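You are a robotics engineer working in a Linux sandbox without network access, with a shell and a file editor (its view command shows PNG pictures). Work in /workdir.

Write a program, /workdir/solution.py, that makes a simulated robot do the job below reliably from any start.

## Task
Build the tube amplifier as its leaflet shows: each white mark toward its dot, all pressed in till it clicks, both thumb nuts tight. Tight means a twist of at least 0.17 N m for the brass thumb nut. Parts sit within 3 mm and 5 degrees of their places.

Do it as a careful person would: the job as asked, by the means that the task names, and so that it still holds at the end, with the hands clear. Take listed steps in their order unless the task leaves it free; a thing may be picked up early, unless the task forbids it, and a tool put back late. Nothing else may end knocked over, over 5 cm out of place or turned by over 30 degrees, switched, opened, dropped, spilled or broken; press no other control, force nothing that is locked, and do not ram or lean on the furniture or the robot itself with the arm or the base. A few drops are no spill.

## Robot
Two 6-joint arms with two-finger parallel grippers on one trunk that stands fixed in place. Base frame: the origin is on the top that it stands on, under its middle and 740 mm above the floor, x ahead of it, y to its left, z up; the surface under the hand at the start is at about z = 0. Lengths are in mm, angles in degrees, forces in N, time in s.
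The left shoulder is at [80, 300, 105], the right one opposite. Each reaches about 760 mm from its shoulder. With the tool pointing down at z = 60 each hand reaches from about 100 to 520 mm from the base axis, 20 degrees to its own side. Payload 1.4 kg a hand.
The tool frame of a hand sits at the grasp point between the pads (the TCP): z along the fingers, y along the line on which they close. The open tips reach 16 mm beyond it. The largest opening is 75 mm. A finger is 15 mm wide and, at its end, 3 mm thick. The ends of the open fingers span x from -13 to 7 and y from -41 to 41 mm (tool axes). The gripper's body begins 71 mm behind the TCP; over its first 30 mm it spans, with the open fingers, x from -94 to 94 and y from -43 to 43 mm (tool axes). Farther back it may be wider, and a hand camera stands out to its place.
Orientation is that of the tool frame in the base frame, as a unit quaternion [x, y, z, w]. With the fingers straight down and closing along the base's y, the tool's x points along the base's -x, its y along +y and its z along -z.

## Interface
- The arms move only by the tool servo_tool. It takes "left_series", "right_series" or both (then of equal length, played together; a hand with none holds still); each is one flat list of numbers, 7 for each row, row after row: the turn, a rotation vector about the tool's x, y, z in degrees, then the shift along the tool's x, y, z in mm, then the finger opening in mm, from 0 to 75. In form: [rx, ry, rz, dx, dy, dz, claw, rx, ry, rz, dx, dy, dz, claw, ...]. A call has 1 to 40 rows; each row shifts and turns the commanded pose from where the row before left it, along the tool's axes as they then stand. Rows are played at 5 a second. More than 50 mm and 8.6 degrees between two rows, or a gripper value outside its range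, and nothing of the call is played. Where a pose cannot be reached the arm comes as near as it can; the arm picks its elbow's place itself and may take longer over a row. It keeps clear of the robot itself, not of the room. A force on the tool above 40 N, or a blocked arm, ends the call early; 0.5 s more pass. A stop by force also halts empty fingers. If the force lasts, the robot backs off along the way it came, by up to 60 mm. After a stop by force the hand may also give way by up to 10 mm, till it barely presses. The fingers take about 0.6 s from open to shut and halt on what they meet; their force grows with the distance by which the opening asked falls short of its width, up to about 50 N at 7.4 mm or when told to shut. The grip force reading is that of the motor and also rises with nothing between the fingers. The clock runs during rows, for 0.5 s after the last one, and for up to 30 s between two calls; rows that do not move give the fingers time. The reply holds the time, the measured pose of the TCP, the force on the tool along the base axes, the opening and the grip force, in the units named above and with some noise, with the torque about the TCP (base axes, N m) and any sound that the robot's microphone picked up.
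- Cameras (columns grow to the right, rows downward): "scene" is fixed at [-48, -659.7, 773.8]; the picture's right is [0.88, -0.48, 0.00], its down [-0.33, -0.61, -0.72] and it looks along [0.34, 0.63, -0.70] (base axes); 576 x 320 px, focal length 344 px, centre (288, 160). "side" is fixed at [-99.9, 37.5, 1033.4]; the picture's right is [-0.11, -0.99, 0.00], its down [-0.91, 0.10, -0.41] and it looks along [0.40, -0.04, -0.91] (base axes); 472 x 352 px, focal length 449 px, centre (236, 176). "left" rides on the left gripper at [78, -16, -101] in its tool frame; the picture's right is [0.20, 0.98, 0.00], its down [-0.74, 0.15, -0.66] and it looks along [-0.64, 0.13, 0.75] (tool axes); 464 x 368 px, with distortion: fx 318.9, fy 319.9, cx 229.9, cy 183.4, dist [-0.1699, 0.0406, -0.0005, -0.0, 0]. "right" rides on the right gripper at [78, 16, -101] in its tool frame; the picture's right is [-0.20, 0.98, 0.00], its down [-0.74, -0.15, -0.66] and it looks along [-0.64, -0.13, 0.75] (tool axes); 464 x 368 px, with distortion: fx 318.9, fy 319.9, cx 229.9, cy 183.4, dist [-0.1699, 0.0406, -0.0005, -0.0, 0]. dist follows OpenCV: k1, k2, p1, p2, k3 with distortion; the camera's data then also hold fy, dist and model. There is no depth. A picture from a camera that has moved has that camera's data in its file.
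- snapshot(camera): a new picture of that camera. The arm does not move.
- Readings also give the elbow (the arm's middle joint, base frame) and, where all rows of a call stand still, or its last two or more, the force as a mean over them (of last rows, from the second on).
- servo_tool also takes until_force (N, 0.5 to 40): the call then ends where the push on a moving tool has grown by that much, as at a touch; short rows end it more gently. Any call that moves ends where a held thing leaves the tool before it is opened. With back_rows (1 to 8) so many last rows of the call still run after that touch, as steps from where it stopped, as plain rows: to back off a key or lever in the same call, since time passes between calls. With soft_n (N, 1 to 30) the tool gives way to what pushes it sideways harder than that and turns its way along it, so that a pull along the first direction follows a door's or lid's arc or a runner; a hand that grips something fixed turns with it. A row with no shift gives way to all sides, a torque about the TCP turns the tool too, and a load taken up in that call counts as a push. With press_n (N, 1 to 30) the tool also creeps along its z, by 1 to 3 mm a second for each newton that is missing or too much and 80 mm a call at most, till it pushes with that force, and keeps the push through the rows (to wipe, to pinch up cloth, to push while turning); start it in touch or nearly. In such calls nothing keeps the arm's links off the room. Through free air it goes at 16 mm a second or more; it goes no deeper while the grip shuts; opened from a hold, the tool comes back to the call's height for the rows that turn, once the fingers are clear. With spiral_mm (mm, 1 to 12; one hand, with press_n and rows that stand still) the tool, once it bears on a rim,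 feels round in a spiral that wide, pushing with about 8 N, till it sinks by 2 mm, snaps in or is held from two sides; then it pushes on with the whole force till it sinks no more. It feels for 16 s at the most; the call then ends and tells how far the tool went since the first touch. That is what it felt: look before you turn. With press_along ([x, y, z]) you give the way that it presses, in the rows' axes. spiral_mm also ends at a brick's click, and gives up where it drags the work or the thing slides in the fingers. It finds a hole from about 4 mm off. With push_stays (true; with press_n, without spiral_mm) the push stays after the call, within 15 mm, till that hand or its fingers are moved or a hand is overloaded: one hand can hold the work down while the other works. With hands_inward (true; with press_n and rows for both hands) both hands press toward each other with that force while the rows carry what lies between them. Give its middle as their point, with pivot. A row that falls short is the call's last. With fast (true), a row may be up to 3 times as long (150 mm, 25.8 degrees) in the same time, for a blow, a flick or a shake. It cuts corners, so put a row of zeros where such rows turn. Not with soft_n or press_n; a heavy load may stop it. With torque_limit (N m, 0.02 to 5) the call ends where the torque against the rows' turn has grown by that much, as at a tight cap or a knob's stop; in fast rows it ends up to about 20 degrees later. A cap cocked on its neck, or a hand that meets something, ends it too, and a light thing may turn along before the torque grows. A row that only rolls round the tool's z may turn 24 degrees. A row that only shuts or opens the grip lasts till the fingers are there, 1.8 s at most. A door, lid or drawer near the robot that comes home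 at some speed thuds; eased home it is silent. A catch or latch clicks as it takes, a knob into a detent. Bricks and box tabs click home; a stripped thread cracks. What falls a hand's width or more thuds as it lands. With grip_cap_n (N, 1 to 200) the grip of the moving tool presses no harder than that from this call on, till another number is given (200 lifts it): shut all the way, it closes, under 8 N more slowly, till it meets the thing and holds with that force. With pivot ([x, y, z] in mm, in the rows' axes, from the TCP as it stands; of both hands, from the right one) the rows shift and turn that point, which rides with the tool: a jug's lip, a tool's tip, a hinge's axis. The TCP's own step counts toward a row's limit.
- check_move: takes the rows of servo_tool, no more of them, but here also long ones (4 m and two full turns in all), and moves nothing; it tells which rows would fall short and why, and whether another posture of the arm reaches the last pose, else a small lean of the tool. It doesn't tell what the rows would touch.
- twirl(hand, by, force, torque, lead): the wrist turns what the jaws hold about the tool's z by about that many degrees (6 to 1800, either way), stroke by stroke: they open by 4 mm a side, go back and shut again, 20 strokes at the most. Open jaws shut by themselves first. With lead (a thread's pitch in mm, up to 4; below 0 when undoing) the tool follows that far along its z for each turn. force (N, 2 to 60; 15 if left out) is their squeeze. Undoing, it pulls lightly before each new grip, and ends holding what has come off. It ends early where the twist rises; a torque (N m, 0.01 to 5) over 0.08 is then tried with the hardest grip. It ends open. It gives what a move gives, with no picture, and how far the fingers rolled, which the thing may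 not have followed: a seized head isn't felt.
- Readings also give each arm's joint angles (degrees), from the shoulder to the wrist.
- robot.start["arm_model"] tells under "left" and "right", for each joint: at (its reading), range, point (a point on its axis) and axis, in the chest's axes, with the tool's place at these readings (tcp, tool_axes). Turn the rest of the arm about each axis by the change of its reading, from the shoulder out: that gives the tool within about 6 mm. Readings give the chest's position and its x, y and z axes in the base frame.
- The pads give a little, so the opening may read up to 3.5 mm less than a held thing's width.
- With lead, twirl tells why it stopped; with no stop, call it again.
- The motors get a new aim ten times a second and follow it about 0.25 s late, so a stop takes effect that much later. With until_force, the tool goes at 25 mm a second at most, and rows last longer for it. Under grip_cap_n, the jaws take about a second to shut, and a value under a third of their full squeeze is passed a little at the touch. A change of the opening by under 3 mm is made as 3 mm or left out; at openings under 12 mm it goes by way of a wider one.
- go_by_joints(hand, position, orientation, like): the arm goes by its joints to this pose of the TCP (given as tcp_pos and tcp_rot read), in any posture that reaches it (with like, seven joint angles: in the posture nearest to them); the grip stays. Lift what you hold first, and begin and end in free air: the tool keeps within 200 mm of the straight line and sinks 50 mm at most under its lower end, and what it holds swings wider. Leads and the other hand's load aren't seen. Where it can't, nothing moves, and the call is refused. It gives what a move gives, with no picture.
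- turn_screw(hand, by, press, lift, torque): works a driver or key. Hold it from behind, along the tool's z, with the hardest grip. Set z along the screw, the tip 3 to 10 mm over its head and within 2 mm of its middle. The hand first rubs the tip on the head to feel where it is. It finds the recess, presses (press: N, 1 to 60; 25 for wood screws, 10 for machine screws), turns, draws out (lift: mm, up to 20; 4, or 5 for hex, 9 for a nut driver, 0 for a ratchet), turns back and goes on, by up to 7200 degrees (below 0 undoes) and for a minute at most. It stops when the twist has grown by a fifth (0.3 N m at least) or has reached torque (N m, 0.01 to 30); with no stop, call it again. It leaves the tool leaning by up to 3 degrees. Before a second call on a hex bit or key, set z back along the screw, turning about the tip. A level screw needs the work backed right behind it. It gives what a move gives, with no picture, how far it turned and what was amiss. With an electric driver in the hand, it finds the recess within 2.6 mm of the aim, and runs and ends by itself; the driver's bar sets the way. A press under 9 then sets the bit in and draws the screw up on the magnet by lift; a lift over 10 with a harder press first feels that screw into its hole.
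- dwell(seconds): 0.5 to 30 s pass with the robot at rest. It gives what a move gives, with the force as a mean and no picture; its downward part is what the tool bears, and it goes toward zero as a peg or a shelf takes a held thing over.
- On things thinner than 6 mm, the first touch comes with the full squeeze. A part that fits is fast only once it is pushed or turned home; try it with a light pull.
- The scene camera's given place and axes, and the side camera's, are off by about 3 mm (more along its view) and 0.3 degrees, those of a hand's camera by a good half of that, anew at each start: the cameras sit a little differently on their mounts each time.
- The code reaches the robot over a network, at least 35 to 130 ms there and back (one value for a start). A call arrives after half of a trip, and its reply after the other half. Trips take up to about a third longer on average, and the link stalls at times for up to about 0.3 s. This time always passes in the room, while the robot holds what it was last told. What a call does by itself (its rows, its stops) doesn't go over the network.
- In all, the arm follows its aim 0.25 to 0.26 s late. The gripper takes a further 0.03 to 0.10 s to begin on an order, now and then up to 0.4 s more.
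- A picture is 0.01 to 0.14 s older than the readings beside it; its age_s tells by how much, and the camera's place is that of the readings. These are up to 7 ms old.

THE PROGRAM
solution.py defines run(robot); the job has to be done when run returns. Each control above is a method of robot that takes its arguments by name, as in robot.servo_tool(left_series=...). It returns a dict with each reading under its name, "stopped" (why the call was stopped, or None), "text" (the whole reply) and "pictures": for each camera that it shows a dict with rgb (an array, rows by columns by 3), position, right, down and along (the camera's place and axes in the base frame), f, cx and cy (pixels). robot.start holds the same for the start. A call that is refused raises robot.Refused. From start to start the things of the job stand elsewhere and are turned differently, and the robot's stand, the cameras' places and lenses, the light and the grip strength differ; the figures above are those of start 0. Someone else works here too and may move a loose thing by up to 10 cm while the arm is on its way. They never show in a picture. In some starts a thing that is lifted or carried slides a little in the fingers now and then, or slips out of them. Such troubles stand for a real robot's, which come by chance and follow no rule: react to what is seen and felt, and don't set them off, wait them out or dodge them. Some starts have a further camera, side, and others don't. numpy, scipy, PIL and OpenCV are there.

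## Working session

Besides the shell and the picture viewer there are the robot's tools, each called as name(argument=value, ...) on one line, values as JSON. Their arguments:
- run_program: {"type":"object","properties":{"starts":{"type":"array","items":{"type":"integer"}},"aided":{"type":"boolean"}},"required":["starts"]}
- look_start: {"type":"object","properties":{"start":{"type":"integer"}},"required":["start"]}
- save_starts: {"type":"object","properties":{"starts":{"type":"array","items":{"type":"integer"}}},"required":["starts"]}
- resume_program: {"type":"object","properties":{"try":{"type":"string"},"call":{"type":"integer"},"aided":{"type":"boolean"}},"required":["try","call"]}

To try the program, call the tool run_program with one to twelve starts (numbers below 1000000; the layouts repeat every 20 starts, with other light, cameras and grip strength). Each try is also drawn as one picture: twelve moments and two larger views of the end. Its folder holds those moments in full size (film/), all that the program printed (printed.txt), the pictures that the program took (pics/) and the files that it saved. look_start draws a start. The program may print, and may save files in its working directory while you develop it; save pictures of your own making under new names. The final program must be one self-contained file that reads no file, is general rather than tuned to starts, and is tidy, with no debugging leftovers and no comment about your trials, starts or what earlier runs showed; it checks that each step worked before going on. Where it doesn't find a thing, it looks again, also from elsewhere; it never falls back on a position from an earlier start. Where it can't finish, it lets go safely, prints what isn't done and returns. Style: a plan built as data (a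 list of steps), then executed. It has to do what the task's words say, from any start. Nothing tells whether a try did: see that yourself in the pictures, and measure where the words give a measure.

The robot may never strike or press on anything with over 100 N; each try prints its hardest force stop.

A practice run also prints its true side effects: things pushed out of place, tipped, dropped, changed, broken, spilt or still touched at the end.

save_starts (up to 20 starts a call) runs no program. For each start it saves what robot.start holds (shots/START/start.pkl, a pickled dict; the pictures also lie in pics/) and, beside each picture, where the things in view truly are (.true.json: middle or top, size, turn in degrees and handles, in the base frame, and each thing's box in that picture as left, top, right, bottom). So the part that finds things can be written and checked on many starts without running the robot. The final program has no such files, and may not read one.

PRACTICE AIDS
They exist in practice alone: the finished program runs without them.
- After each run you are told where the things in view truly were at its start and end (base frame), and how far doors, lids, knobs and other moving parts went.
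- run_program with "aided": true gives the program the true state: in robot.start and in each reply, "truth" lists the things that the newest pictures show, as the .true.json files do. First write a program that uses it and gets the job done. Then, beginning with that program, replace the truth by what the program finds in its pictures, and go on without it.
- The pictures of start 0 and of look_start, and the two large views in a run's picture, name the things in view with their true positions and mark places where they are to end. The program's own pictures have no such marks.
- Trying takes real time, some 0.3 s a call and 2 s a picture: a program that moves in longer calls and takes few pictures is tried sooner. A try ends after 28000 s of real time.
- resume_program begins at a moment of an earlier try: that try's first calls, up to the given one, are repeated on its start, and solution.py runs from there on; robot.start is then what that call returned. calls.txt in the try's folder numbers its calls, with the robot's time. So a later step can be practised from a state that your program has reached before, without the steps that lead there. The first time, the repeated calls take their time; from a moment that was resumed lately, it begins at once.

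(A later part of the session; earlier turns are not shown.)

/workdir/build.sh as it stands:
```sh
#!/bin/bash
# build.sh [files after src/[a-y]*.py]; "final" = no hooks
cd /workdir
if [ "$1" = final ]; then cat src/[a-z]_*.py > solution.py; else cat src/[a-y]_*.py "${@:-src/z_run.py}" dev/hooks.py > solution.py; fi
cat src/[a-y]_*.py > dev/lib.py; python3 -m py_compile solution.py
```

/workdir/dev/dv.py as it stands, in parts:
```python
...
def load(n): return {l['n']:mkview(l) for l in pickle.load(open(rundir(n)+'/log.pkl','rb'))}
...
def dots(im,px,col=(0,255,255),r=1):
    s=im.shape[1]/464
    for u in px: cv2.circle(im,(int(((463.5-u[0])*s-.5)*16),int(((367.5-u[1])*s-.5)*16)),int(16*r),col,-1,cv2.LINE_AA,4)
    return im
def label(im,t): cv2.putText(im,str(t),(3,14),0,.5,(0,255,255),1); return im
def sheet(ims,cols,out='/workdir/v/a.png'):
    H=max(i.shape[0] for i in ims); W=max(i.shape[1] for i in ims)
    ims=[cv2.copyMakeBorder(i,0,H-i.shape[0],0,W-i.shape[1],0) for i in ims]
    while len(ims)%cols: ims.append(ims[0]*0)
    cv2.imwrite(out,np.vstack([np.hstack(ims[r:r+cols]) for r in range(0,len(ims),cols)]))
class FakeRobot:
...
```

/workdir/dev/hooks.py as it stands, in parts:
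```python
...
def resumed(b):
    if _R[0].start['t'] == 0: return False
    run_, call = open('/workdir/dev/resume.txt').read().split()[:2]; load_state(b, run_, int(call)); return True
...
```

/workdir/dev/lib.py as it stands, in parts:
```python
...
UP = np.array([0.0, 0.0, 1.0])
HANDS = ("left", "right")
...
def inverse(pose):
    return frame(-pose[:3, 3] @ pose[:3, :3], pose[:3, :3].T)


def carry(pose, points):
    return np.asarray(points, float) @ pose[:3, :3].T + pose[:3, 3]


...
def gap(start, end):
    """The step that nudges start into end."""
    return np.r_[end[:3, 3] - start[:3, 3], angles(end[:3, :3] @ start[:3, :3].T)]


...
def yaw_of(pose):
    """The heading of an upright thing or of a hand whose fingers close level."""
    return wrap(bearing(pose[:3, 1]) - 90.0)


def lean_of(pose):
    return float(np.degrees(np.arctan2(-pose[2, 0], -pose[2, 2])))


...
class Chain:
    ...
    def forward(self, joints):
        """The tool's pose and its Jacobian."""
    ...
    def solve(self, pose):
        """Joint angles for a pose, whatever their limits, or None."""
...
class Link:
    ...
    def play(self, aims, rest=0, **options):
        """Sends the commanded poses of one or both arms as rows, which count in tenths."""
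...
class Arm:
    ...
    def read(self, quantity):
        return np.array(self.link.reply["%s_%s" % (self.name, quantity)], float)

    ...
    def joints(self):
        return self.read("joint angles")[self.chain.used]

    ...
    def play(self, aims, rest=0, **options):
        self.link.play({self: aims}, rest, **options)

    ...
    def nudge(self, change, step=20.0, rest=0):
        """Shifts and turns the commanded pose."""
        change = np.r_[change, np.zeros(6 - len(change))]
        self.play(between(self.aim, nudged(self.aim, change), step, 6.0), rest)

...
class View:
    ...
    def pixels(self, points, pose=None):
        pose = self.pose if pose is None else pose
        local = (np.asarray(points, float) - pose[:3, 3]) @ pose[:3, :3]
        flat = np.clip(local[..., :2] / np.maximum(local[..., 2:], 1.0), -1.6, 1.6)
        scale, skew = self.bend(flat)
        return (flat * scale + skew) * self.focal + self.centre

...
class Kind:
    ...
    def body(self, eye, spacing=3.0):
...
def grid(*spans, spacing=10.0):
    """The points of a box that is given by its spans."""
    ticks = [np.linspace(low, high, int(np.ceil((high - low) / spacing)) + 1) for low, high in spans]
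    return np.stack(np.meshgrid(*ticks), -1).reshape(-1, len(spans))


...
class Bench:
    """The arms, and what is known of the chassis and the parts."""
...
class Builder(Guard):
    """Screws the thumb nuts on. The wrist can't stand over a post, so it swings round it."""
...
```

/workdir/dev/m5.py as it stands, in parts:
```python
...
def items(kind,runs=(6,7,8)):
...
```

```bash
cd /workdir; grep -c "left the tool" runs/*/io.txt | grep -v ':0'; ./p <<'E'
D=pk(35,'cm'); B=Bench(FakeRobot(0)); c=B.arms['right'].chain
bad=np.array(['body' in t for _,_,t in D])
def seg(P,a,b):
    d=b-a; t=np.clip((P-a)@d/(d@d),0,1); return np.linalg.norm(P-a-t[:,None]*d,axis=1)
G=grid((-100,100),(-60,60),(-160,20),spacing=10)
F={k:[] for k in('base','upper','base2')}
for pose,j,t in D:
    c.forward(j); P=carry(pose,G); v=c.pivots
    F['base'].append(seg(P,v[0]*[1,1,0],v[0]*[1,1,0]+[0,0,64])); F['upper'].append(seg(P,v[1],v[2])); F['base2'].append(seg(P,v[0]*[1,1,0],v[1]))
F={k:np.array(x) for k,x in F.items()}
left=bad.copy()
for it in range(6):
    best=None
    for k,f in F.items():
        thr=np.sort(f[~bad],0)[1]; n=(f[left]<thr).sum(0); i=n.argmax()
        if best is None or n[i]>best[0]: best=(n[i],k,i,thr[i])
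    n,k,i,thr=best; left&=~(F[k][:,i]<thr); print(n,k,G[i],round(thr,1),'left',left.sum())
for (pose,j,t),l in zip(D,left):
    if l: print(pose[:3,3],round(yaw_of(pose)),round(lean_of(pose)),j,t.split('short by')[1][:60])
E
```

```text
runs/032_start0/io.txt:1
207 upper [  70.   20. -130.] 71.0 left 141
97 upper [-50.   0. -60.] 115.1 left 44
9 base [  0.  30. -30.] 100.8 left 35
8 upper [  0. -60. -70.] 54.5 left 27
7 upper [  80.   20. -160.] 75.6 left 20
3 base2 [ 100.  -60. -140.] 31.8 left 17
[ 103.6  -165.22   24.37] -15 33 [ 93.2  -20.05 145.42  66.32 121.12 111.8 ]  68.0 mm and 8.0 degrees; no clear posture reaches the last 
[ 132.68 -269.73  124.69] 68 16 [ 19.77 -47.87 131.43  85.28  77.77 -47.01]  16.0 mm and 6.0 degrees; no clear posture reaches the last 
[ 150.58 -239.32   74.59] -20 8 [ 26.28 -36.76 139.94  71.06  95.93  45.75]  4.0 mm and 0.0 degrees; no clear posture reaches the last p
[ 112.63 -219.66  117.61] 37 32 [ 77.08 -60.15 137.67  76.4  110.06  35.04]  78.0 mm and 17.0 degrees; another posture of the arm reache
[ 196.47 -319.83   24.57] 36 38 [-36.32 -44.39 157.04  54.11  53.99 -68.19]  67.0 mm and 21.0 degrees; no clear posture reaches the last
[  89.5  -426.22   32.46] -95 -3 [-81.93 -16.05 140.32  58.38  89.39  12.81]  39.0 mm and 14.0 degrees; another posture of the arm reache
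[  95.3  -157.28   24.44] -14 4 [ 63.41 -24.79 146.44  57.53  93.64  77.44]  36.0 mm and 2.0 degrees; no clear posture reaches the last 
[ 107.77 -498.87   25.37] -46 28 [-83.11 -25.85 148.47  34.51  73.54 -33.87]  160.0 mm and 27.0 degrees; another posture of the arm reach
[ 185.22 -259.08  113.34] 49 37 [ -4.99 -52.05 138.92  69.24  61.3  -47.31]  13.0 mm and 5.0 degrees; no clear posture reaches the last 
[ 156.65 -185.53   27.5 ] -42 33 [ 69.56 -16.68 142.64  67.47 120.69 115.06]  3.0 mm and 1.0 degrees; no clear posture reaches the last p
[ 154.54 -335.98   67.66] -70 -3 [-37.51 -28.12 139.36  71.54  88.21  32.62]  5.0 mm and 2.0 degrees; no clear posture reaches the last p
[ 105.89 -452.77   28.81] 13 29 [ -88.12  -19.41  142.79   62.52   61.73 -102.31]  15.0 mm and 1.0 degrees; no clear posture reaches the last 
[ 133.71 -411.23   76.38] 15 38 [ -85.89  -29.62  139.4    78.73   53.14 -104.01]  14.0 mm and 2.0 degrees; no clear posture reaches the last 
[ 127.98 -390.73   62.43] -81 12 [-55.34 -38.23 143.24  64.54  94.99  25.29]  12.0 mm and 5.0 degrees; no clear posture reaches the last 
[ 162.19 -419.96   26.1 ] -14 6 [-44.98 -19.03 142.4   51.05  86.7  -30.48]  54.0 mm and 4.0 degrees; another posture of the arm reaches
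[ 144.42 -242.33  127.91] 36 17 [ 34.13 -44.96 130.56  77.2   89.46  -1.73]  9.0 mm and 2.0 degrees; no clear posture reaches the last p
[ 101.33 -153.77   52.49] -19 -2 [ 55.72 -24.24 140.52  64.26  88.02  74.64]  20.0 mm and 2.0 degrees; no clear posture reaches the last 
```

```bash
cd /workdir; ./p <<'E'
from scipy.optimize import minimize
D=pk(35,'cm'); B=Bench(FakeRobot(0)); c=B.arms['right'].chain
D=[d for d in D if 'another' not in d[2]]
bad=np.array(['body' in t for _,_,t in D])
Ps=np.array([d[0] for d in D]); V=[]
for pose,j,t in D: c.forward(j); V.append(c.pivots.copy())
V=np.array(V)
def seg(P,a,b):
    d=b-a; t=np.clip(((P-a)*d).sum(1)/(d*d).sum(1),0,1); return np.linalg.norm(P-a-t[:,None]*d,axis=1)
def pt(p): return Ps[:,:3,:3]@p+Ps[:,:3,3]
def viol(x):
    r1=x[3]-seg(pt(x[0:3]),V[:,1],V[:,2])
    r2=x[6]-seg(pt(np.array([x[4],0,x[5]])),V[:,0]*[1,1,0],V[:,0]*[1,1,0]+[0,0,x[7]])
    r3=x[10]-seg(pt(np.array([x[8],0,x[9]])),V[:,1],V[:,2])
    return np.array([r1,r2,r3])
def loss(x):
    v=viol(x).max(0)*np.where(bad,1,-1); return np.log1p(np.exp(-np.clip(v,-12,50)/1.5)).sum()
best=None
for s in range(12):
    x0=np.array([70,20,-125,70,-30,-40,110,80,-50,-60,100])+np.random.default_rng(s).normal(0,12,11)
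    r=minimize(loss,x0,method='Powell',options=dict(maxfev=6000)); r=minimize(loss,r.x,method='Nelder-Mead',options=dict(maxfev=4000))
    v=viol(r.x); print(round(r.fun),r.x.round(0),((v.max(0)>0)!=bad).sum(),np.bincount(v.argmax(0)[bad],minlength=3),np.sort(v.max(0)[bad])[:4].round(0),np.sort(v.max(0)[~bad])[-3:].round(0))
E
```

```text
126 [  77.   20. -129.   69.  -39.  -56.  139.   87.  -59.  -74.   95.] 34 [157 179   0] [-29. -22. -18. -12.] [7. 7. 9.]
128 [  77.   20. -129.   69. -169.  -39.  117.   75.  -40.  -65.  117.] 35 [157   0 179] [-29. -24. -19. -15.] [8. 8. 8.]
128 [  77.   20. -129.   69.  -12.  -58.  104.   96.  -40.  -65.  117.] 35 [157   0 179] [-29. -24. -19. -15.] [8. 8. 8.]
128 [  77.   20. -129.   69.    9.  -26.   95.   72.  -40.  -65.  117.] 35 [155   5 176] [-29. -24. -19. -15.] [8. 8. 8.]
126 [  77.   20. -129.   69.  -39.  -55.  140.   85.  -71.  -58.  102.] 35 [156 180   0] [-29. -21. -17. -11.] [7. 7. 9.]
128 [  77.   20. -129.   69.  -86.  -40.   77.   73.  -40.  -65.  117.] 35 [157   0 179] [-29. -24. -19. -15.] [8. 8. 8.]
128 [  77.   20. -129.   69.  -95. -979.  137.   73.  -40.  -65.  117.] 35 [157   0 179] [-29. -24. -19. -15.] [8. 8. 8.]
128 [  77.   20. -129.   69.  -18.  -75.  114.   98.  -40.  -65.  117.] 35 [157  18 161] [-29. -24. -19. -15.] [8. 8. 8.]
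128 [  77.   20. -129.   69.  -61.  -54.  110.   98.  -40.  -65.  117.] 35 [157   0 179] [-29. -24. -19. -15.] [8. 8. 8.]
128 [  77.   20. -129.   69. -142.  -75.  136.   63.  -40.  -65.  117.] 35 [157   0 179] [-29. -24. -19. -15.] [8. 8. 8.]
126 [  77.   20. -129.   69.  -39.  -55.  140.   85.  -45.  -62.   92.] 35 [156 180   0] [-29. -21. -17. -11.] [7. 7. 9.]
128 [  77.   20. -129.   69.  -31.  -47.  124.   82.  -40.  -65.  117.] 35 [157   1 178] [-29. -24. -19. -15.] [8. 8. 8.]
```

```bash
cd /workdir; ./p <<'E'
for st in (0,1,3,4,5,6,7,8):
    V=list(load((32,st)).values()); T0=[np.array(t['centre']) for v in V[:22] for t in v.truth or []]
    done=[]
    for v in V[22:]:
        for t in v.truth or []:
            c=np.array(t['centre'])
            if c[2]<70 and min(np.linalg.norm((c-d)[:2]) for d in T0+done)>15 and not v.notes['held']:
                done.append(c); print(st,v.n,t['name'],c,t['yaw'],t.get('size'),t.get('foot_top_z'))
E
grep -A14 "rectifier tube is not" runs/032_start5/out.txt | cut -c1-160
```

```text
3 684 control knob [199. 325.  20.] -112.0 [28.0, 28.0, 22.0] [9.0, 31.0]
8 820 brass thumb nut [ 265. -258.   17.] 90.0 [24.0, 24.0, 15.0] [9.0, 24.0]
[283] TROUBLE middle rectifier tube the rectifier tube is not where it was
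[283] == state trouble
[292] == state 5
[292] middle rectifier tube right 1.8 yaw 15 -11 lean 14
[294]   seen 0.94 [ 0.2  0.3 -0.4  0.  -0.1  0.1]
[296]   seen 0.97 [-0.   1.7 -1.1  0.  -0.   0.7]
[301]   held 301 0.9 [-0.1  0.  -0.5 -0.4 -0.1 -0.8]
[301] == state picked
[303]   held 303 0.89 [ 0.1 -0.1 -0.3 -0.4  0.1 -0.8]
[303]   chassis 303 (129, 0.89, array([-0.3,  0.5,  0.1,  0. ,  0.4, -0.1]))
[304]   held 304 0.87 [ 0.1 -0.2 -0.4 -0.2  0.  -0.5]
[304]   chassis 304 (124, 0.86, array([-0.2,  0.4,  0.3, -0. ,  0.3, -0.1]))
[308]   down 15.3 [-0.4  0.2 14.4 -0.3  0.3 -0.1] [-0.1  0.8  0.2]
[309]   down 12.8 [-0.1 -0.2 10.1 -0.4  0.5 -0.1] [ 0.1  1.6 -0.6]
[310]   down 10.3 [-0.3 -0.   5.5  0.1  0.4  0.3] [2.5 2.5 0.8]
```

```bash
cd /workdir; ./p <<'E'
ims=[]
for st,n,nm in ((3,588,'shield'),(4,553,'shield'),(5,283,'rectifier'),(6,500,'shield'),(7,743,'nut'),(3,684,'knob')):
    V=load((32,st)); v=V[n]; v0=list(V.values())[0]
    print(st,n,v.notes['where'],[ (t['centre']) for t in v.truth if nm in t['name']],'|',[(t['centre']) for t in pk((32,st),'truth0') if nm in t['name']], '| known',[p[:3,3].round(0).tolist() for k,p,f in v.notes['parts'] if nm in k and not f])
    im=big(v,1)
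    for k,p,f in v.notes['parts']:
        if nm in k and not f: dots(im,v.pixels(carry(p,KN[k].body(carry(inverse(p),v.eye))[:,:3])))
    ims.append(label(im,(st,n)))
sheet(ims,3)
E
```

```text
3 588 sight_part<pick [[289.0, 18.0, 93.0], [262.0, -342.0, 36.0]] | [[256.0, 264.0, 36.0], [262.0, -342.0, 36.0]] | known [[262.0, -342.0, 8.0]]
4 553 sight_part<pick [[290.0, 28.0, 94.0], [265.0, -331.0, 36.0]] | [[256.0, 275.0, 36.0], [265.0, -331.0, 36.0]] | known [[265.0, -332.0, 9.0]]
5 283 sight_part<pick [[343.0, -261.0, 64.0]] | [[343.0, -261.0, 64.0]] | known [[344.0, -260.0, 25.0]]
6 500 sight_part<pick [[295.0, 26.0, 94.0], [265.0, -333.0, 36.0]] | [[265.0, 273.0, 36.0], [265.0, -333.0, 36.0]] | known [[266.0, 199.0, 9.0], [265.0, -333.0, 9.0]]
7 743 sight_part<pick [] | [] | known [[264.0, -258.0, 10.0], [204.0, -258.0, 10.0]]
3 684 sight_part<pick [[199.0, 325.0, 20.0], [288.0, -163.0, 72.0]] | [[256.0, 339.0, 20.0], [263.0, -417.0, 20.0]] | known [[257.0, 340.0, 10.0]]
```

View /workdir/v/a.png

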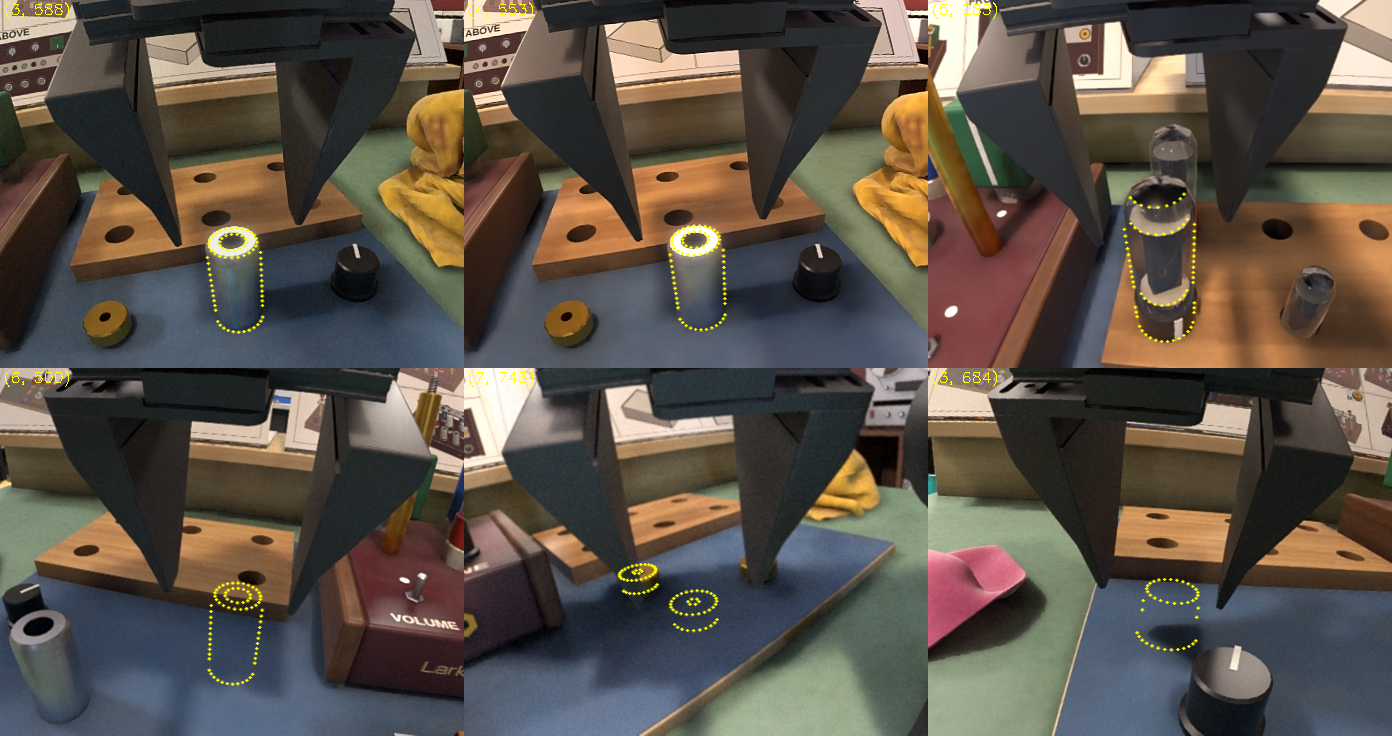

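```bash
cd /workdir; for a in "0 73 82" "7 186 200" "3 205 212"; do set -- $a; echo == $1; awk -v a=$2 -v b=$3 '$1>=a && $1<=b' runs/032_start$1/io.txt | cut -c1-210; grep -E "^\[($(seq -s'|' $2 $3))\]" runs/032_start$1/out.txt | cut -c1-140; done; grep -h "  held" runs/032_start*/out.txt | wc -l
```

```text
== 0
73 147.1 servo left 3 {} [419.3, 347.3, 70.6] F [0.3, 0.1, 0.3] M [0.01, 0.03, 0.0] g 70.0 0.1
74 147.9 servo left 1 {} [419.8, 348.7, 67.1] F [-2.7, -0.1, 0.6] M [-0.08, -0.03, 0.02] g 70.0 0.0
75 149.5 servo left 4 {} [420.3, 348.4, 66.0] F [-0.5, -0.4, 0.5] M [0.08, -0.06, 0.03] g 45.8 49.8
76 151.4 servo left 6 {} [416.0, 347.9, 91.3] F [-2.8, -0.8, -4.6] M [-0.05, -0.01, 0.0] g 45.8 49.8
77 snapshot left
78 154.5 servo left 23 {} [417.1, 348.0, 156.6] F [1.3, 0.0, 0.0] M [-0.02, 0.01, -0.01] g 0.0 38.9 stopped in row 4 (left hand): the held thing left the tool; the commanded pose is now the measured one
79 snapshot left
80 snapshot scene
81 156.1 servo left 2 {} [417.1, 348.1, 156.5] F [0.7, 0.3, -0.2] M [0.02, -0.01, -0.01] g 12.0 0.0
82 157.7 servo left 5 {} [416.4, 347.8, 190.1] F [5.6, 1.3, 3.4] M [-0.05, 0.07, -0.05] g 12.0 0.0
[77]   held 77 1.0 [ 0.3  0.7  0.9 -0.6  0.1 -0.3]
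[77] == state picked
[78] TROUBLE left transformer stopped in row 4 (left hand): the held thing left the tool; the commanded pose is now the measured one
[78] == state trouble
== 7
186 285.4 servo left 6 {} [416.2, 271.8, 92.8] F [-1.8, 0.4, -0.7] M [-0.03, -0.02, -0.02] g 56.8 0.0
187 snapshot left
188 287.1 servo left 3 {} [419.2, 272.6, 74.7] F [0.5, -0.5, 0.9] M [-0.01, 0.03, 0.06] g 56.8 0.0
189 287.9 servo left 1 {} [419.2, 272.4, 74.6] F [0.9, 0.5, 0.3] M [0.01, -0.03, 0.03] g 56.8 0.1
190 288.6 servo left 1 {} [418.3, 272.8, 72.4] F [-1.2, -0.1, 0.2] M [0.0, 0.03, 0.02] g 56.8 0.0
191 290.2 servo left 4 {} [418.3, 272.5, 72.5] F [0.8, -1.0, 1.9] M [0.04, 0.03, 0.03] g 34.0 57.7
192 292.0 servo left 6 {} [417.4, 272.4, 101.0] F [-1.0, -0.4, -1.3] M [-0.02, -0.05, 0.05] g 35.0 0.2
193 snapshot left
194 snapshot left
195 snapshot scene
196 294.7 servo left 4 {} [416.0, 272.7, 132.6] F [-2.1, 0.0, -2.0] M [0.01, -0.05, 0.02] g 33.5 55.9
197 snapshot left
198 295.9 servo left 2 {} [415.7, 272.3, 121.7] F [0.2, 0.4, -1.8] M [-0.04, 0.04, 0.0] g 33.5 56.1
199 snapshot left
200 297.3 servo left 4 {} [416.1, 272.1, 104.8] F [-0.4, -0.4, -0.7] M [0.01, 0.03, -0.02] g 33.5 55.8
[187]   seen 0.87 [ 0.9 -2.4 -0.1  0.   0.1 -0.4]
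[193]   SLID [ 7.8 -0.2 26.7 -0.2 -0.4 -0.8]
[193]   SLID [ 0.1 -0.   0.1  0.1  0.2  0. ]
[193]   held 193 0.89 [0. 0. 0. 0. 0. 0.]
[193] == state picked
[193] TROUBLE left capacitor the left hand finds no free way
[193] == state trouble
[199]   held 199 0.88 [-0.3  0.   0.3  0.  -0.3  0.1]
== 3
205 313.9 servo left 1 {} [398.9, -24.2, 148.7] F [-6.2, 7.6, -7.1] M [-0.71, -0.67, 0.05] g 33.1 59.4
206 315.3 servo left 4 {} [407.2, -26.1, 147.9] F [-12.5, 12.9, -4.5] M [-0.92, -1.06, 0.06] g 33.1 59.3
207 316.5 servo left 3 {} [407.7, -26.6, 147.4] F [-7.1, 7.8, 3.3] M [-0.63, -0.64, 0.03] g 33.1 58.3
208 317.9 servo left 4 {} [405.3, -25.2, 148.5] F [2.9, -3.3, -0.1] M [-0.4, -0.43, -0.07] g 33.1 58.5
209 snapshot left
210 320.0 servo left 7 {} [392.9, -14.4, 147.3] F [1.5, -2.1, 1.3] M [0.08, 0.06, -0.03] g 33.1 58.6
211 snapshot left
212 321.5 servo left 2 {} [390.8, -15.3, 150.0] F [5.5, -4.6, 2.5] M [0.1, 0.19, -0.08] g 33.1 59.0
[206]   press 6 [10.4 -2.1 11.   0.4 -1.7 -1.5] [-12.5  12.9  -4.5] []
[207]   press 10 [10.9 -2.6 10.5  0.4 -1.6 -1.6] [-7.1  7.8  3.3] []
[211]   SLID [ 6.9  0.8 -2.4  0.  10.   3. ]
[211]   held 211 0.91 [0. 0. 0. 0. 0. 0.]
[211]   chassis 211 (55, 0.96, array([ 1.8, -1.5,  1.1,  0.1,  0.1,  0.2]))
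474
```

```bash
cd /workdir; grep -E "^\[(19[0-9]|20[0-9]|21[0-2])\]" runs/032_start3/out.txt | cut -c1-140; ./p <<'E'
V=load((32,3)); ims=[]
for n in sorted(V):
    if 190<=n<=213 and V[n].notes['held']: ims.append(label(big(V[n],1),n))
sheet(ims,3)
E
```

```text
[195]   held 195 0.94 [ 0.1 -0.4 -0.   0.2 -0.1 -0.1]
[195]   chassis 195 (49, 0.96, array([-2.5, -1.5,  1.1,  0.3,  0.6, -0.1]))
[201]   down 15.4 [ 0.7 -1.8 15.6 -0.5 -0.4 -0.1] [-8.2  8.7 -8.5]
[202]   down 12.9 [-1.8 -0.6 13.5 -0.3  0.3  0.1] [-5.3  5.9 -5.9]
[203]   down 10.4 [-1.2 -0.1 13.3 -0.1  0.1  0.1] [-0.6  1.5 -2.6]
[204]   down 7.9 [-0.  -0.6 12.4 -0.1 -0.1  0.2] [-1.2  3.1 -3.7]
[206]   press 6 [10.4 -2.1 11.   0.4 -1.7 -1.5] [-12.5  12.9  -4.5] []
[207]   press 10 [10.9 -2.6 10.5  0.4 -1.6 -1.6] [-7.1  7.8  3.3] []
[211]   SLID [ 6.9  0.8 -2.4  0.  10.   3. ]
[211]   held 211 0.91 [0. 0. 0. 0. 0. 0.]
[211]   chassis 211 (55, 0.96, array([ 1.8, -1.5,  1.1,  0.1,  0.1,  0.2]))
```

View /workdir/v/a.png

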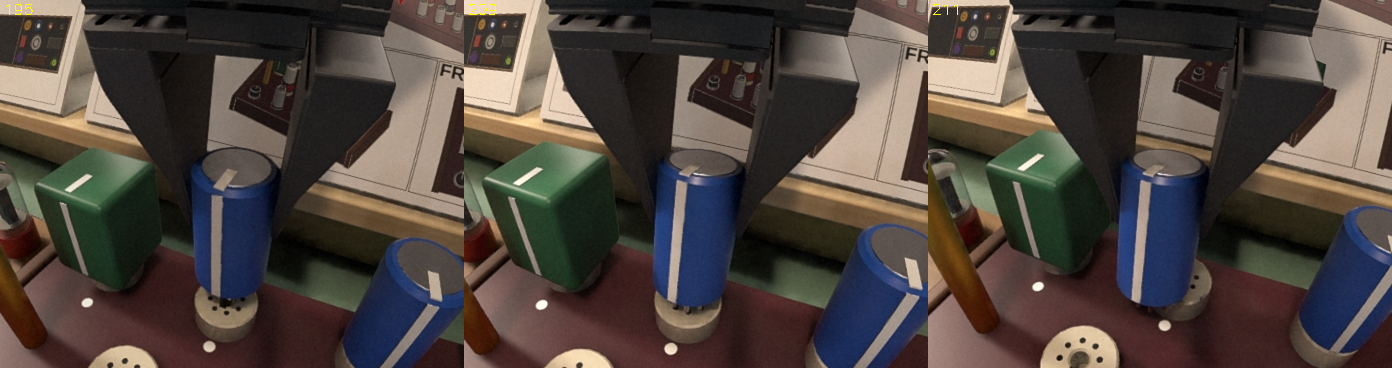

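```bash
cd /workdir; awk '$1>=193 && $1<=208' runs/032_start3/io.txt | cut -c1-150; ./p <<'E'
B=Bench(FakeRobot(3)); c=B.arms['left'].chain
for n,h,poses,aim,j,rd,part,where in pk((32,3),'joints'):
    if 193<=n<=208: print(n,where,j,c.solve(aim)-j,gap(rd,aim))
E
```

```text
193 304.1 servo left 1 {} [399.9, -23.2, 157.3] F [-6.3, 7.2, -8.5] M [-0.52, -0.55, -0.04] g 33.1 59.7
194 305.0 servo left 1 {} [400.0, -23.2, 157.6] F [-2.1, 2.4, -4.8] M [-0.49, -0.49, 0.01] g 33.1 60.1
195 snapshot left
196 306.0 servo left 1 {} [398.5, -23.3, 156.4] F [-1.5, 1.5, -3.7] M [-0.52, -0.46, -0.01] g 33.1 59.9
197 306.8 servo left 1 {} [398.6, -23.2, 156.5] F [0.0, 0.7, -3.2] M [-0.51, -0.5, -0.01] g 33.1 59.8
198 307.6 servo left 1 {} [398.7, -21.6, 155.3] F [4.6, -4.8, 1.0] M [-0.47, -0.4, 0.07] g 33.1 59.4
199 308.4 servo left 1 {} [398.5, -21.2, 153.6] F [-7.1, 7.0, -7.5] M [-0.52, -0.54, 0.0] g 33.1 59.9
200 309.1 servo left 1 {} [397.7, -22.7, 154.4] F [-2.1, 3.1, -5.0] M [-0.53, -0.5, 0.02] g 33.1 59.5
201 310.1 servo left 2 {} [398.6, -25.1, 152.1] F [-8.2, 8.7, -8.5] M [-0.58, -0.59, -0.04] g 33.1 59.9
202 311.1 servo left 2 {} [396.7, -24.0, 149.6] F [-5.3, 5.9, -5.9] M [-0.57, -0.54, 0.03] g 33.1 59.7
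203 312.1 servo left 2 {} [397.2, -23.8, 149.4] F [-0.6, 1.5, -2.6] M [-0.47, -0.45, 0.03] g 33.1 60.1
204 313.1 servo left 2 {} [398.2, -24.3, 148.6] F [-1.2, 3.1, -3.7] M [-0.5, -0.48, 0.01] g 33.1 59.3
205 313.9 servo left 1 {} [398.9, -24.2, 148.7] F [-6.2, 7.6, -7.1] M [-0.71, -0.67, 0.05] g 33.1 59.4
206 315.3 servo left 4 {} [407.2, -26.1, 147.9] F [-12.5, 12.9, -4.5] M [-0.92, -1.06, 0.06] g 33.1 59.3
207 316.5 servo left 3 {} [407.7, -26.6, 147.4] F [-7.1, 7.8, 3.3] M [-0.63, -0.64, 0.03] g 33.1 58.3
208 317.9 servo left 4 {} [405.3, -25.2, 148.5] F [2.9, -3.3, -0.1] M [-0.4, -0.43, -0.07] g 33.1 58.5
193 settle [ 43.8  38.4  45.4  78.7 102.3  52.4] [-0.02  1.18 -3.39 10.83  0.15 -0.03] [-26.06  24.96   1.25   6.09   6.13   0.03]
194 settle [ 43.7  38.4  45.4  78.7 102.4  52.3] [ 0.09  3.21 -7.16 13.31  0.1  -0.06] [-25.48  24.46   1.83   6.68   6.76  -0.1 ]
196 settle [ 43.9  38.4  45.5  78.8 102.4  52.3] [ 0.04  4.27 -8.82 14.53  0.09 -0.13] [-25.35  24.36   1.63   7.04   7.09  -0.12]
197 settle [ 43.9  38.4  45.5  78.7 102.4  52.3] [  0.08   5.71 -11.22  16.26   0.09  -0.25] [-25.52  23.97   0.77   7.54   7.57  -0.27]
198 settle [ 43.8  38.4  45.8  78.8 102.4  52. ] [  0.23   7.25 -14.12  17.89   0.09  -0.06] [-25.79  22.07   1.18   7.78   7.9   -0.22]
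199 settle [ 43.7  38.5  46.   78.8 102.4  52. ] [  0.48   9.04 -17.77  19.92   0.05   0.08] [-25.84  20.12   2.69   7.74   8.    -0.4 ]
200 settle [ 43.9  38.4  46.   78.7 102.4  52. ] [  0.43  11.44 -22.33  22.51  -0.03   0.18] [-25.15  19.73   2.61   8.04   8.34  -0.33]
201 lower [ 44.   39.   45.5  78.6 102.3  52.1] [  0.33  12.   -23.4   23.44   0.02   0.07] [-25.69  21.53   2.37   8.41   8.57  -0.22]
202 lower [ 43.9  39.   46.1  78.7 101.9  52.2] [  0.37  11.26 -21.89  22.34   0.44  -0.  ] [-23.96  21.28   2.35   8.51   8.11  -0.3 ]
203 lower [ 44.   39.   46.1  78.6 102.2  52.2] [  0.28  10.63 -20.02  21.24   0.42  -0.09] [-23.5   21.31  -0.     8.51   8.16  -0.35]
204 lower [ 44.   39.2  46.   78.5 102.3  52.2] [  0.26   9.59 -17.69  19.88   0.4   -0.23] [-23.82  21.8   -1.73   8.56   8.2   -0.57]
205 lower [ 44.   39.3  45.8  78.5 102.4  52.1] [  0.25  11.08 -21.41  22.2    0.29  -0.13] [-24.5   21.75   1.68   8.51   8.41  -0.33]
206 insert [ 43.9  40.5  44.2  77.8 103.5  50.4] [  0.35  11.42 -19.08  21.52  -0.77   1.76] [-28.88  19.88 -11.71   8.61  10.42   1.27]
207 insert [ 43.9  40.7  44.   77.8 103.5  50.3] [  0.35  11.37 -16.34  19.42  -0.7    2.09] [-27.06  18.27 -22.4    9.01  10.78   1.63]
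208 insert [ 43.8  40.3  44.3  78.3 103.1  51.5] [  0.45   9.49 -18.47  21.56  -0.41   0.47] [-30.89  22.73   0.69   8.3    9.32  -0.08]
```

```bash
cd /workdir; for s in 0 1 3 4 5 6 7 8; do head -1 runs/032_start$s/out.txt | cut -c1-330; done; ./p <<'E'
for st in (0,1,3,4,5,6,7,8):
    B=Bench(FakeRobot(st)); out=[]
    J=pk((32,st),'joints')
    for h in HANDS:
        c=B.arms[h].chain; m=np.array([j for n,hh,poses,aim,j,rd,part,where in J if hh==h]); 
        big_=[(n,round(float(j[3]),1),where) for n,hh,poses,aim,j,rd,part,where in J if hh==h and np.abs(gap(rd,aim)[3:]).max()>4]
        out.append((h,m[:,3].max(),len(big_),big_[:4]))
    print(st,out)
E
```

```text
[32] [356.7 -30.4  60.2] -0.039344346865391344 [ 0.1  0.8 -0.1 -2.5 -0.   2.4  0.3  0.1  0.1  0.2 -0.3  1.1 -0.1 -0.8 -0.1 -0.1 -0.6 -0.6 -0.1  0.   0. ] [ 0.3  0.2 -0.  -4.2  1.1  1.7 -0.   0.1  0.2 -0.2  0.3  0.4  0.1 -0.6  0.3 -2.8  0.8  1.2  0.2  0.1 -0. ]
[32] [356.7 -30.5  60.2] 0.01985556886833706 [-0.   0.1  0.4  4.4 -0.6  0.7  0.3  0.1  0.1 -0.3 -1.4 -0.3  0.3 -0.8  0.  -4.7 -2.2  2.3 -0.2 -0.1  0.1] [-0.2  0.7  0.3 -0.2 -2.1 -2.8  0.2  0.2  0.1  0.3  1.4  0.6 -0.  -1.  -0.2 -0.1 -1.3 -0.6  0.2 -0.1  0. ]
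[32] [351.9 -37.6  60.2] 0.4311974612803624 [-0.3 -0.1  0.8  7.8 -1.6  1.1  0.5  0.2 -0.1  0.2 -1.1 -1.5  0.4 -0.5  0.2  0.3 -0.2 -0.5 -0.2 -0.  -0. ] [-0.1  0.2  0.1 -0.5 -0.7  2.5  0.2  0.1  0.1 -0.2  1.1  1.4  0.1 -0.6 -0.1 -0.4  1.8 -0.8  0.1 -0.  -0. ]
[32] [352.6 -27.7  60.2] 0.7965448811082183 [ 0.2  0.  -0.1  0.   0.8  5.6  0.3  0.   0.2 -0.  -1.2  0.7  0.  -0.6 -0.2 -1.8  0.1  0.5 -0.3  0.  -0. ] [ 0.2  0.6  0.1 -0.8  0.1  7.3  0.2  0.1  0.   0.   1.2 -0.  -0.  -0.5  0.2  0.2  1.2 -0.   0.1 -0.   0. ]
[32] [361.5 -34.2  60.2] -1.470581148263534 [ 0.1  0.3  0.1 -0.6  0.3  0.   0.2 -0.   0.3 -0.2 -1.   0.   0.1 -0.5 -0.1 -2.  -0.7  1.  -0.2  0.1  0. ] [ 0.   0.1  0.2  1.7 -0.8 -1.4  0.3  0.1  0.1  0.2  1.   0.4  0.  -0.4  0.  -1.2 -0.1  0.1  0.1 -0.1 -0. ]
[32] [357.1 -29.6  60.2] -0.1313706191961046 [-0.   0.3  0.1  1.9 -1.7 -1.5  0.3 -0.   0.3  0.5 -0.1  0.7  0.2 -0.7  0.  -3.3 -1.4  2.  -0.2  0.   0.1] [ 0.3  0.4  0.1 -1.9  1.3 -4.6  0.2  0.1  0.2 -0.5  0.1  1.1 -0.1 -0.9  0.3 -0.9  0.7 -0.8  0.1 -0.1 -0. ]
[32] [356.2 -30.9  60.2] 0.06526473386125531 [ 0.5 -0.1  0.1  0.1  2.4 -1.4  0.3  0.1  0.1 -0.1 -0.6  0.3 -0.  -0.2 -0.5 -1.5 -0.1  1.7 -0.1  0.1  0. ] [ 0.4  0.5  0.5 -0.7  2.   4.5  0.1  0.2 -0.2  0.1  0.6  0.3  0.1 -0.9  0.4 -0.5  0.1  1.1  0.1 -0.1  0. ]
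[32] [356.  -29.6  60.2] 0.07668650289491552 [ 0.4  0.2  0.3 -0.5  1.3 -2.1  0.4  0.   0.4  0.1 -1.3  0.4 -0.1 -0.5 -0.3 -1.1  0.8 -0.7 -0.4 -0.  -0. ] [ 0.4 -0.1  0.5  2.5  1.8  0.3  0.   0.2  0.  -0.1  1.3  0.7  0.1 -0.4  0.4 -0.4 -0.   0.3  0.1 -0.   0. ]
0 [('left', np.float64(85.8), 20, [(122, 73.4, 'fit'), (123, 72.6, 'fit'), (226, 78.9, 'insert'), (229, 78.4, 'fit')]), ('right', np.float64(85.8), 25, [(164, 78.8, 'fit'), (165, 78.2, 'fit'), (193, 78.1, 'insert'), (196, 77.1, 'fit')])]
1 [('left', np.float64(84.1), 22, [(102, 70.5, 'fit'), (103, 70.5, 'fit'), (104, 70.1, 'fit'), (212, 78.0, 'fit')]), ('right', np.float64(84.6), 16, [(142, 72.2, 'fit'), (173, 75.7, 'fit'), (174, 74.7, 'fit'), (288, 77.3, 'fit')])]
3 [('left', np.float64(82.7), 42, [(98, 66.1, 'fit'), (99, 65.6, 'fit'), (100, 65.5, 'fit'), (191, 77.7, 'settle')]), ('right', np.float64(84.4), 21, [(138, 71.8, 'fit'), (139, 71.7, 'fit'), (170, 79.5, 'fit'), (171, 78.8, 'fit')])]
4 [('left', np.float64(83.8), 19, [(99, 76.7, 'fit'), (100, 76.3, 'fit'), (199, 78.2, 'insert'), (202, 77.5, 'fit')]), ('right', np.float64(85.3), 20, [(136, 73.4, 'fit'), (137, 73.6, 'fit'), (138, 73.3, 'fit'), (169, 77.8, 'fit')])]
5 [('left', np.float64(84.9), 23, [(100, 73.7, 'fit'), (101, 73.7, 'fit'), (102, 73.7, 'fit'), (103, 72.9, 'fit')]), ('right', np.float64(85.3), 21, [(142, 70.2, 'fit'), (143, 70.0, 'fit'), (144, 69.6, 'fit'), (178, 77.8, 'fit')])]
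6 [('left', np.float64(84.7), 21, [(99, 74.8, 'fit'), (100, 74.6, 'fit'), (101, 74.2, 'fit'), (209, 74.0, 'fit')]), ('right', np.float64(85.5), 22, [(139, 74.5, 'fit'), (140, 74.2, 'fit'), (174, 78.9, 'fit'), (175, 78.7, 'fit')])]
7 [('left', np.float64(83.2), 21, [(102, 76.0, 'fit'), (103, 75.9, 'fit'), (104, 75.6, 'fit'), (234, 77.8, 'fit')]), ('right', np.float64(84.9), 26, [(140, 73.3, 'fit'), (141, 73.0, 'fit'), (174, 76.0, 'fit'), (175, 75.9, 'fit')])]
8 [('left', np.float64(87.0), 23, [(100, 76.2, 'fit'), (101, 76.4, 'fit'), (102, 76.1, 'fit'), (233, 79.7, 'insert')]), ('right', np.float64(85.6), 17, [(141, 68.9, 'fit'), (142, 68.5, 'fit'), (143, 68.3, 'fit'), (176, 76.3, 'fit')])]
```

```bash
cd /workdir; ./p <<'E'
B=Bench(FakeRobot(3)); c=B.arms['left'].chain
for n,h,poses,aim,j,rd,part,where in pk((32,3),'joints'):
    if h=='left' and j[3]>77.5 and not 194<=n<=208:
        a=c.solve(aim); print(n,where,j,round(a[3]-j[3],1))
E
```

```text
1 calibrate [  0.2 -18.4  99.6  81.   89.9   0.1] -0.1
3 first_sight [ 57.1   3.1  79.1  80.6 107.3  44.5] 0.3
5 travel [ 61.8  20.8  66.1  79.5 100.2  60.2] 0.5
9 travel [ 58.3  26.8  57.3  81.8 113.2  76.3] 0.2
17 travel [  1.5 -19.6  98.   81.4  91.4  -0.1] 0.4
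33 travel [ 1.4 -7.8 97.1 82.2 91.4  0.2] 0.8
35 travel [22.3 -8.1 97.3 82.7 91.2 21.4] 0.4
37 travel [ 37.4 -13.7 105.   80.8  91.1  36.6] -0.2
39 travel [78.   9.9 78.8 80.6 98.5 76.6] 0.6
41 travel [  0.5 -19.7  97.9  82.1  91.4  -1.4] -0.2
55 travel [ 46.4 -18.  110.3  79.1  91.1  10.5] 0.3
57 travel [69.6 14.  79.5 77.8 91.2 33.4] 0.3
59 travel [  0.3 -19.7  98.1  82.   91.3  -1.5] -0.2
106 travel [  0.7 -19.4  97.6  81.6  91.7  -0.7] 0.2
188 travel [ 43.7  39.5  43.   77.7 102.6  51.5] 3.6
190 settle [ 43.8  39.9  42.3  77.7 102.4  51.5] 5.9
191 settle [ 43.7  40.2  41.6  77.7 102.2  52. ] 8.2
192 settle [ 43.7  39.7  43.6  78.3 102.4  52.3] 9.3
193 settle [ 43.8  38.4  45.4  78.7 102.3  52.4] 10.8
692 travel [-17.5 -32.6 124.7  78.4  88.3 -42.7] 5.4
704 recover [-41.2 -45.3 130.8  79.6  70.  -71.8] 0.4
748 travel [ -0.2 -19.4  97.6  81.5  90.7  -1.8] 0.4
```

```bash
cd /workdir; awk '$1>=186 && $1<=192' runs/032_start3/io.txt | cut -c1-150; ./p <<'E'
for st in (0,1,3,4,5,6,7,8):
    B=Bench(FakeRobot(st)); 
    for n,h,poses,aim,j,rd,part,where in pk((32,st),'joints'):
        if where in('travel',):
            a=B.arms[h].chain.solve(aim)
            if a is not None and np.abs(a-j).max()>1.6: print(st,n,h,part,j,a-j,rd[:3,3],round(yaw_of(rd)),round(lean_of(rd)))
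E
ls runs/032_start3/film
```

```text
186 293.3 servo left 6 {} [411.7, 262.3, 114.2] F [-2.9, -0.5, -4.3] M [-0.04, -0.12, 0.06] g 33.1 59.6
187 snapshot left
188 300.7 servo left 27 {} [409.0, -29.5, 161.6] F [-2.3, 1.9, -3.3] M [-0.17, -0.21, 0.02] g 33.1 59.6
189 snapshot left
190 301.6 servo left 1 {} [409.5, -31.8, 162.0] F [-1.8, 3.6, -3.2] M [-0.29, -0.34, -0.01] g 33.1 59.5
191 302.4 servo left 1 {} [411.1, -34.1, 163.0] F [1.5, -1.5, -3.4] M [-0.46, -0.47, -0.02] g 33.1 59.5
192 303.4 servo left 1 {} [405.6, -27.9, 156.2] F [6.7, -6.0, 0.9] M [-0.46, -0.47, -0.02] g 33.1 59.9
0 130 right None [ -6.4  17.2  86.8  72.1  84.9 -28.7] [-0.17  1.11 -2.    0.58 -0.38 -0.34] [ 385.6 -342.7  112.3] 23 6
0 140 right transformer [21.6 31.8 61.7 83.  92.7 20.7] [-0.27  0.1  -2.67  0.96 -0.38 -0.6 ] [ 411.2 -152.8  131.2] 1 4
0 182 right capacitor [ 32.   34.6  55.9  81.3 100.5  40. ] [-0.16  0.39 -1.81  0.54 -0.19 -0.38] [414.7 -81.3 135.4] -9 13
0 280 right rectifier tube [ 41.2  28.5  61.3  81.8 100.5  39.8] [-0.39  0.8  -1.71  0.42 -0.26 -0.51] [357.5 -43.5 153.3] 0 13
0 307 right None [ 8.5 14.3 86.5 71.9 95.4 23.8] [-0.6   0.96 -2.16  0.49 -0.61 -1.01] [ 383.9 -249.5  130. ] -16 9
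0 805 right None [ 38.7 -36.6 145.1  65.7 114.3  65.3] [-1.33  0.06  0.22 -1.23  0.09 -1.6 ] [ 173.6 -249.9   53.1] -29 24
0 814 right thumb nut [ 20.4   6.   77.9  79.3  71.5 -37.4] [-0.58  0.89 -1.79  0.23 -0.08 -0.41] [ 350.8 -162.   213.2] 61 25
1 120 right transformer [23.  27.6 63.6 80.1 95.5 25.3] [-0.09 -0.21 -1.72  0.38 -0.15 -0.26] [ 414.3 -146.8  149.3] -3 10
3 188 left capacitor [ 43.7  39.5  43.   77.7 102.6  51.5] [-0.13  0.5  -1.09  3.56 -0.38 -0.12] [409.  -29.5 161.6] 9 22
3 241 left None [ 17.6   5.6  95.5  59.1  86.3 -23.6] [ 1.17  2.81 -5.87  5.33  1.12  0.69] [387.3 203.4 138.7] -41 20
3 251 left power tube [46.5 20.2 68.9 69.5 94.5 15.5] [  0.26   5.65 -10.     7.25  -0.19   0.17] [339.1   8.3 177.1] -30 22
3 279 left None [ -3.5 -23.7 105.2  76.6  88.3  -4. ] [ 3.96  4.28 -7.47  5.25  3.    3.  ] [255.9 309.8 203.2] -1 22
3 394 left None [  9.1 -25.9 132.6  41.5  92.9   8.8] [ 2.52  2.41 -5.2   4.92  2.6   1.08] [303.8 262.7 102.7] 0 32
3 405 left small tube [ 59.6   7.6  91.5  61.4 112.2  66.9] [-0.24  3.83 -6.81  5.35 -0.78 -0.15] [269.7  -7.5 152.3] 9 28
3 435 left None [ 30.1 -19.5 128.3  41.  101.4  27.6] [ 0.94  3.1  -5.85  5.64  0.85  0.66] [301.  175.5 103.7] -1 32
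3 446 left small tube [ 63.8  17.3  79.1  62.1 111.9  60.9] [-0.17  4.45 -7.9   5.84 -0.84  0.06] [268.  -63.2 155.7] -1 29
3 479 left None [ 21.7 -44.9 141.   54.8 101.6  29.3] [ 2.    3.98 -5.67  4.09  1.65  1.43] [220.4 249.6  96.5] 9 31
3 490 left shield [ 60.2  10.5  80.   73.8 113.7  78. ] [-0.2   4.94 -8.44  6.42 -0.53  0.19] [268.1  -7.9 185. ] 19 26
3 533 left None [ 45.6 -34.6 136.8  50.9 107.   42.7] [ 0.59  3.98 -5.81  4.83 -0.19  0.34] [216.4 168.9  99.2] -1 31
3 544 left shield [ 64.3  18.5  69.3  70.3 112.5  61.5] [-0.62  5.63 -9.58  6.93 -1.61 -0.46] [266. -64. 192.] -1 30
3 586 left None [ -3.9 -23.9 105.4  76.5  87.9  -4.4] [ 4.37  4.43 -7.62  5.3   3.42  3.34] [255.7 310.5 202.8] -1 22
3 683 left None [-27.3 -42.1 148.   43.4  72.7 -38. ] [ 3.52  0.84 -4.79  5.57  3.45  2.85] [237.8 365.2  66.2] -14 34
3 690 left None [-16.8 -20.6 118.6  72.4  88.3   7.5] [ 3.73  2.46 -6.56  5.97  3.14  3.32] [230.3 340.3 133.5] 24 9
3 692 left None [-17.5 -32.6 124.7  78.4  88.3 -42.7] [ 4.83  2.54 -6.11  5.38  3.09  3.92] [178.8 363.8 135.2] -25 8
8 196 left capacitor [38.9 41.1 43.3 81.7 99.6 39.8] [-0.22  0.77 -1.64  1.06 -0.47 -0.24] [415.4  13.3 143.3] 2 17
00_0s.png
01_37s.png
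02_118s.png
03_170s.png
04_239s.png
05_335s.png
06_516s.png
07_711s.png
08_842s.png
09_891s.png
10_1054s.png
11_1103s.png
```

```bash
cd /workdir; cat > dev/y7.py <<'E'
def run(robot):
    b = Builder(robot, []); resumed(b); arm = b.arms['left']
    import pickle
    J = pickle.load(open('/workdir/runs/032_start3/joints.pkl', 'rb'))
    poses = [p for n, h, p, *_ in J if n == 188][0]
    arm.play(poses, 1); print(b.link.reply['text'])
    robot.snapshot(camera='scene')
    try: robot.snapshot(camera='side')
    except Exception: pass
    for k in range(6):
        arm.nudge(UP * -0 + [-15, 15, 0], rest=2)
        print(arm.joints, arm.chain.solve(arm.aim) - arm.joints, arm.read('contact_force'), arm.read('wrist_torque') * 10)
E
echo "032_start3 187" > dev/resume.txt; ./build.sh dev/y7.py; ls runs/032_start3/state | tr '\n' ' '
```

```text
105.pkl 115.pkl 144.pkl 153.pkl 177.pkl 187.pkl 240.pkl 250.pkl 278.pkl 288.pkl 314.pkl 324.pkl 350.pkl 359.pkl 392.pkl 404.pkl 434.pkl 445.pkl 478.pkl 489.pkl 532.pkl 543.pkl 585.pkl 588.pkl 597.pkl 606.pkl 649.pkl 657.pkl 67.pkl 681.pkl 684.pkl 693.pkl 694.pkl 699.pkl 700.pkl 705.pkl 720.pkl 747.pkl 77.pkl 838.pkl 841.pkl 846.pkl 872.pkl 875.pkl 880.pkl 
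```

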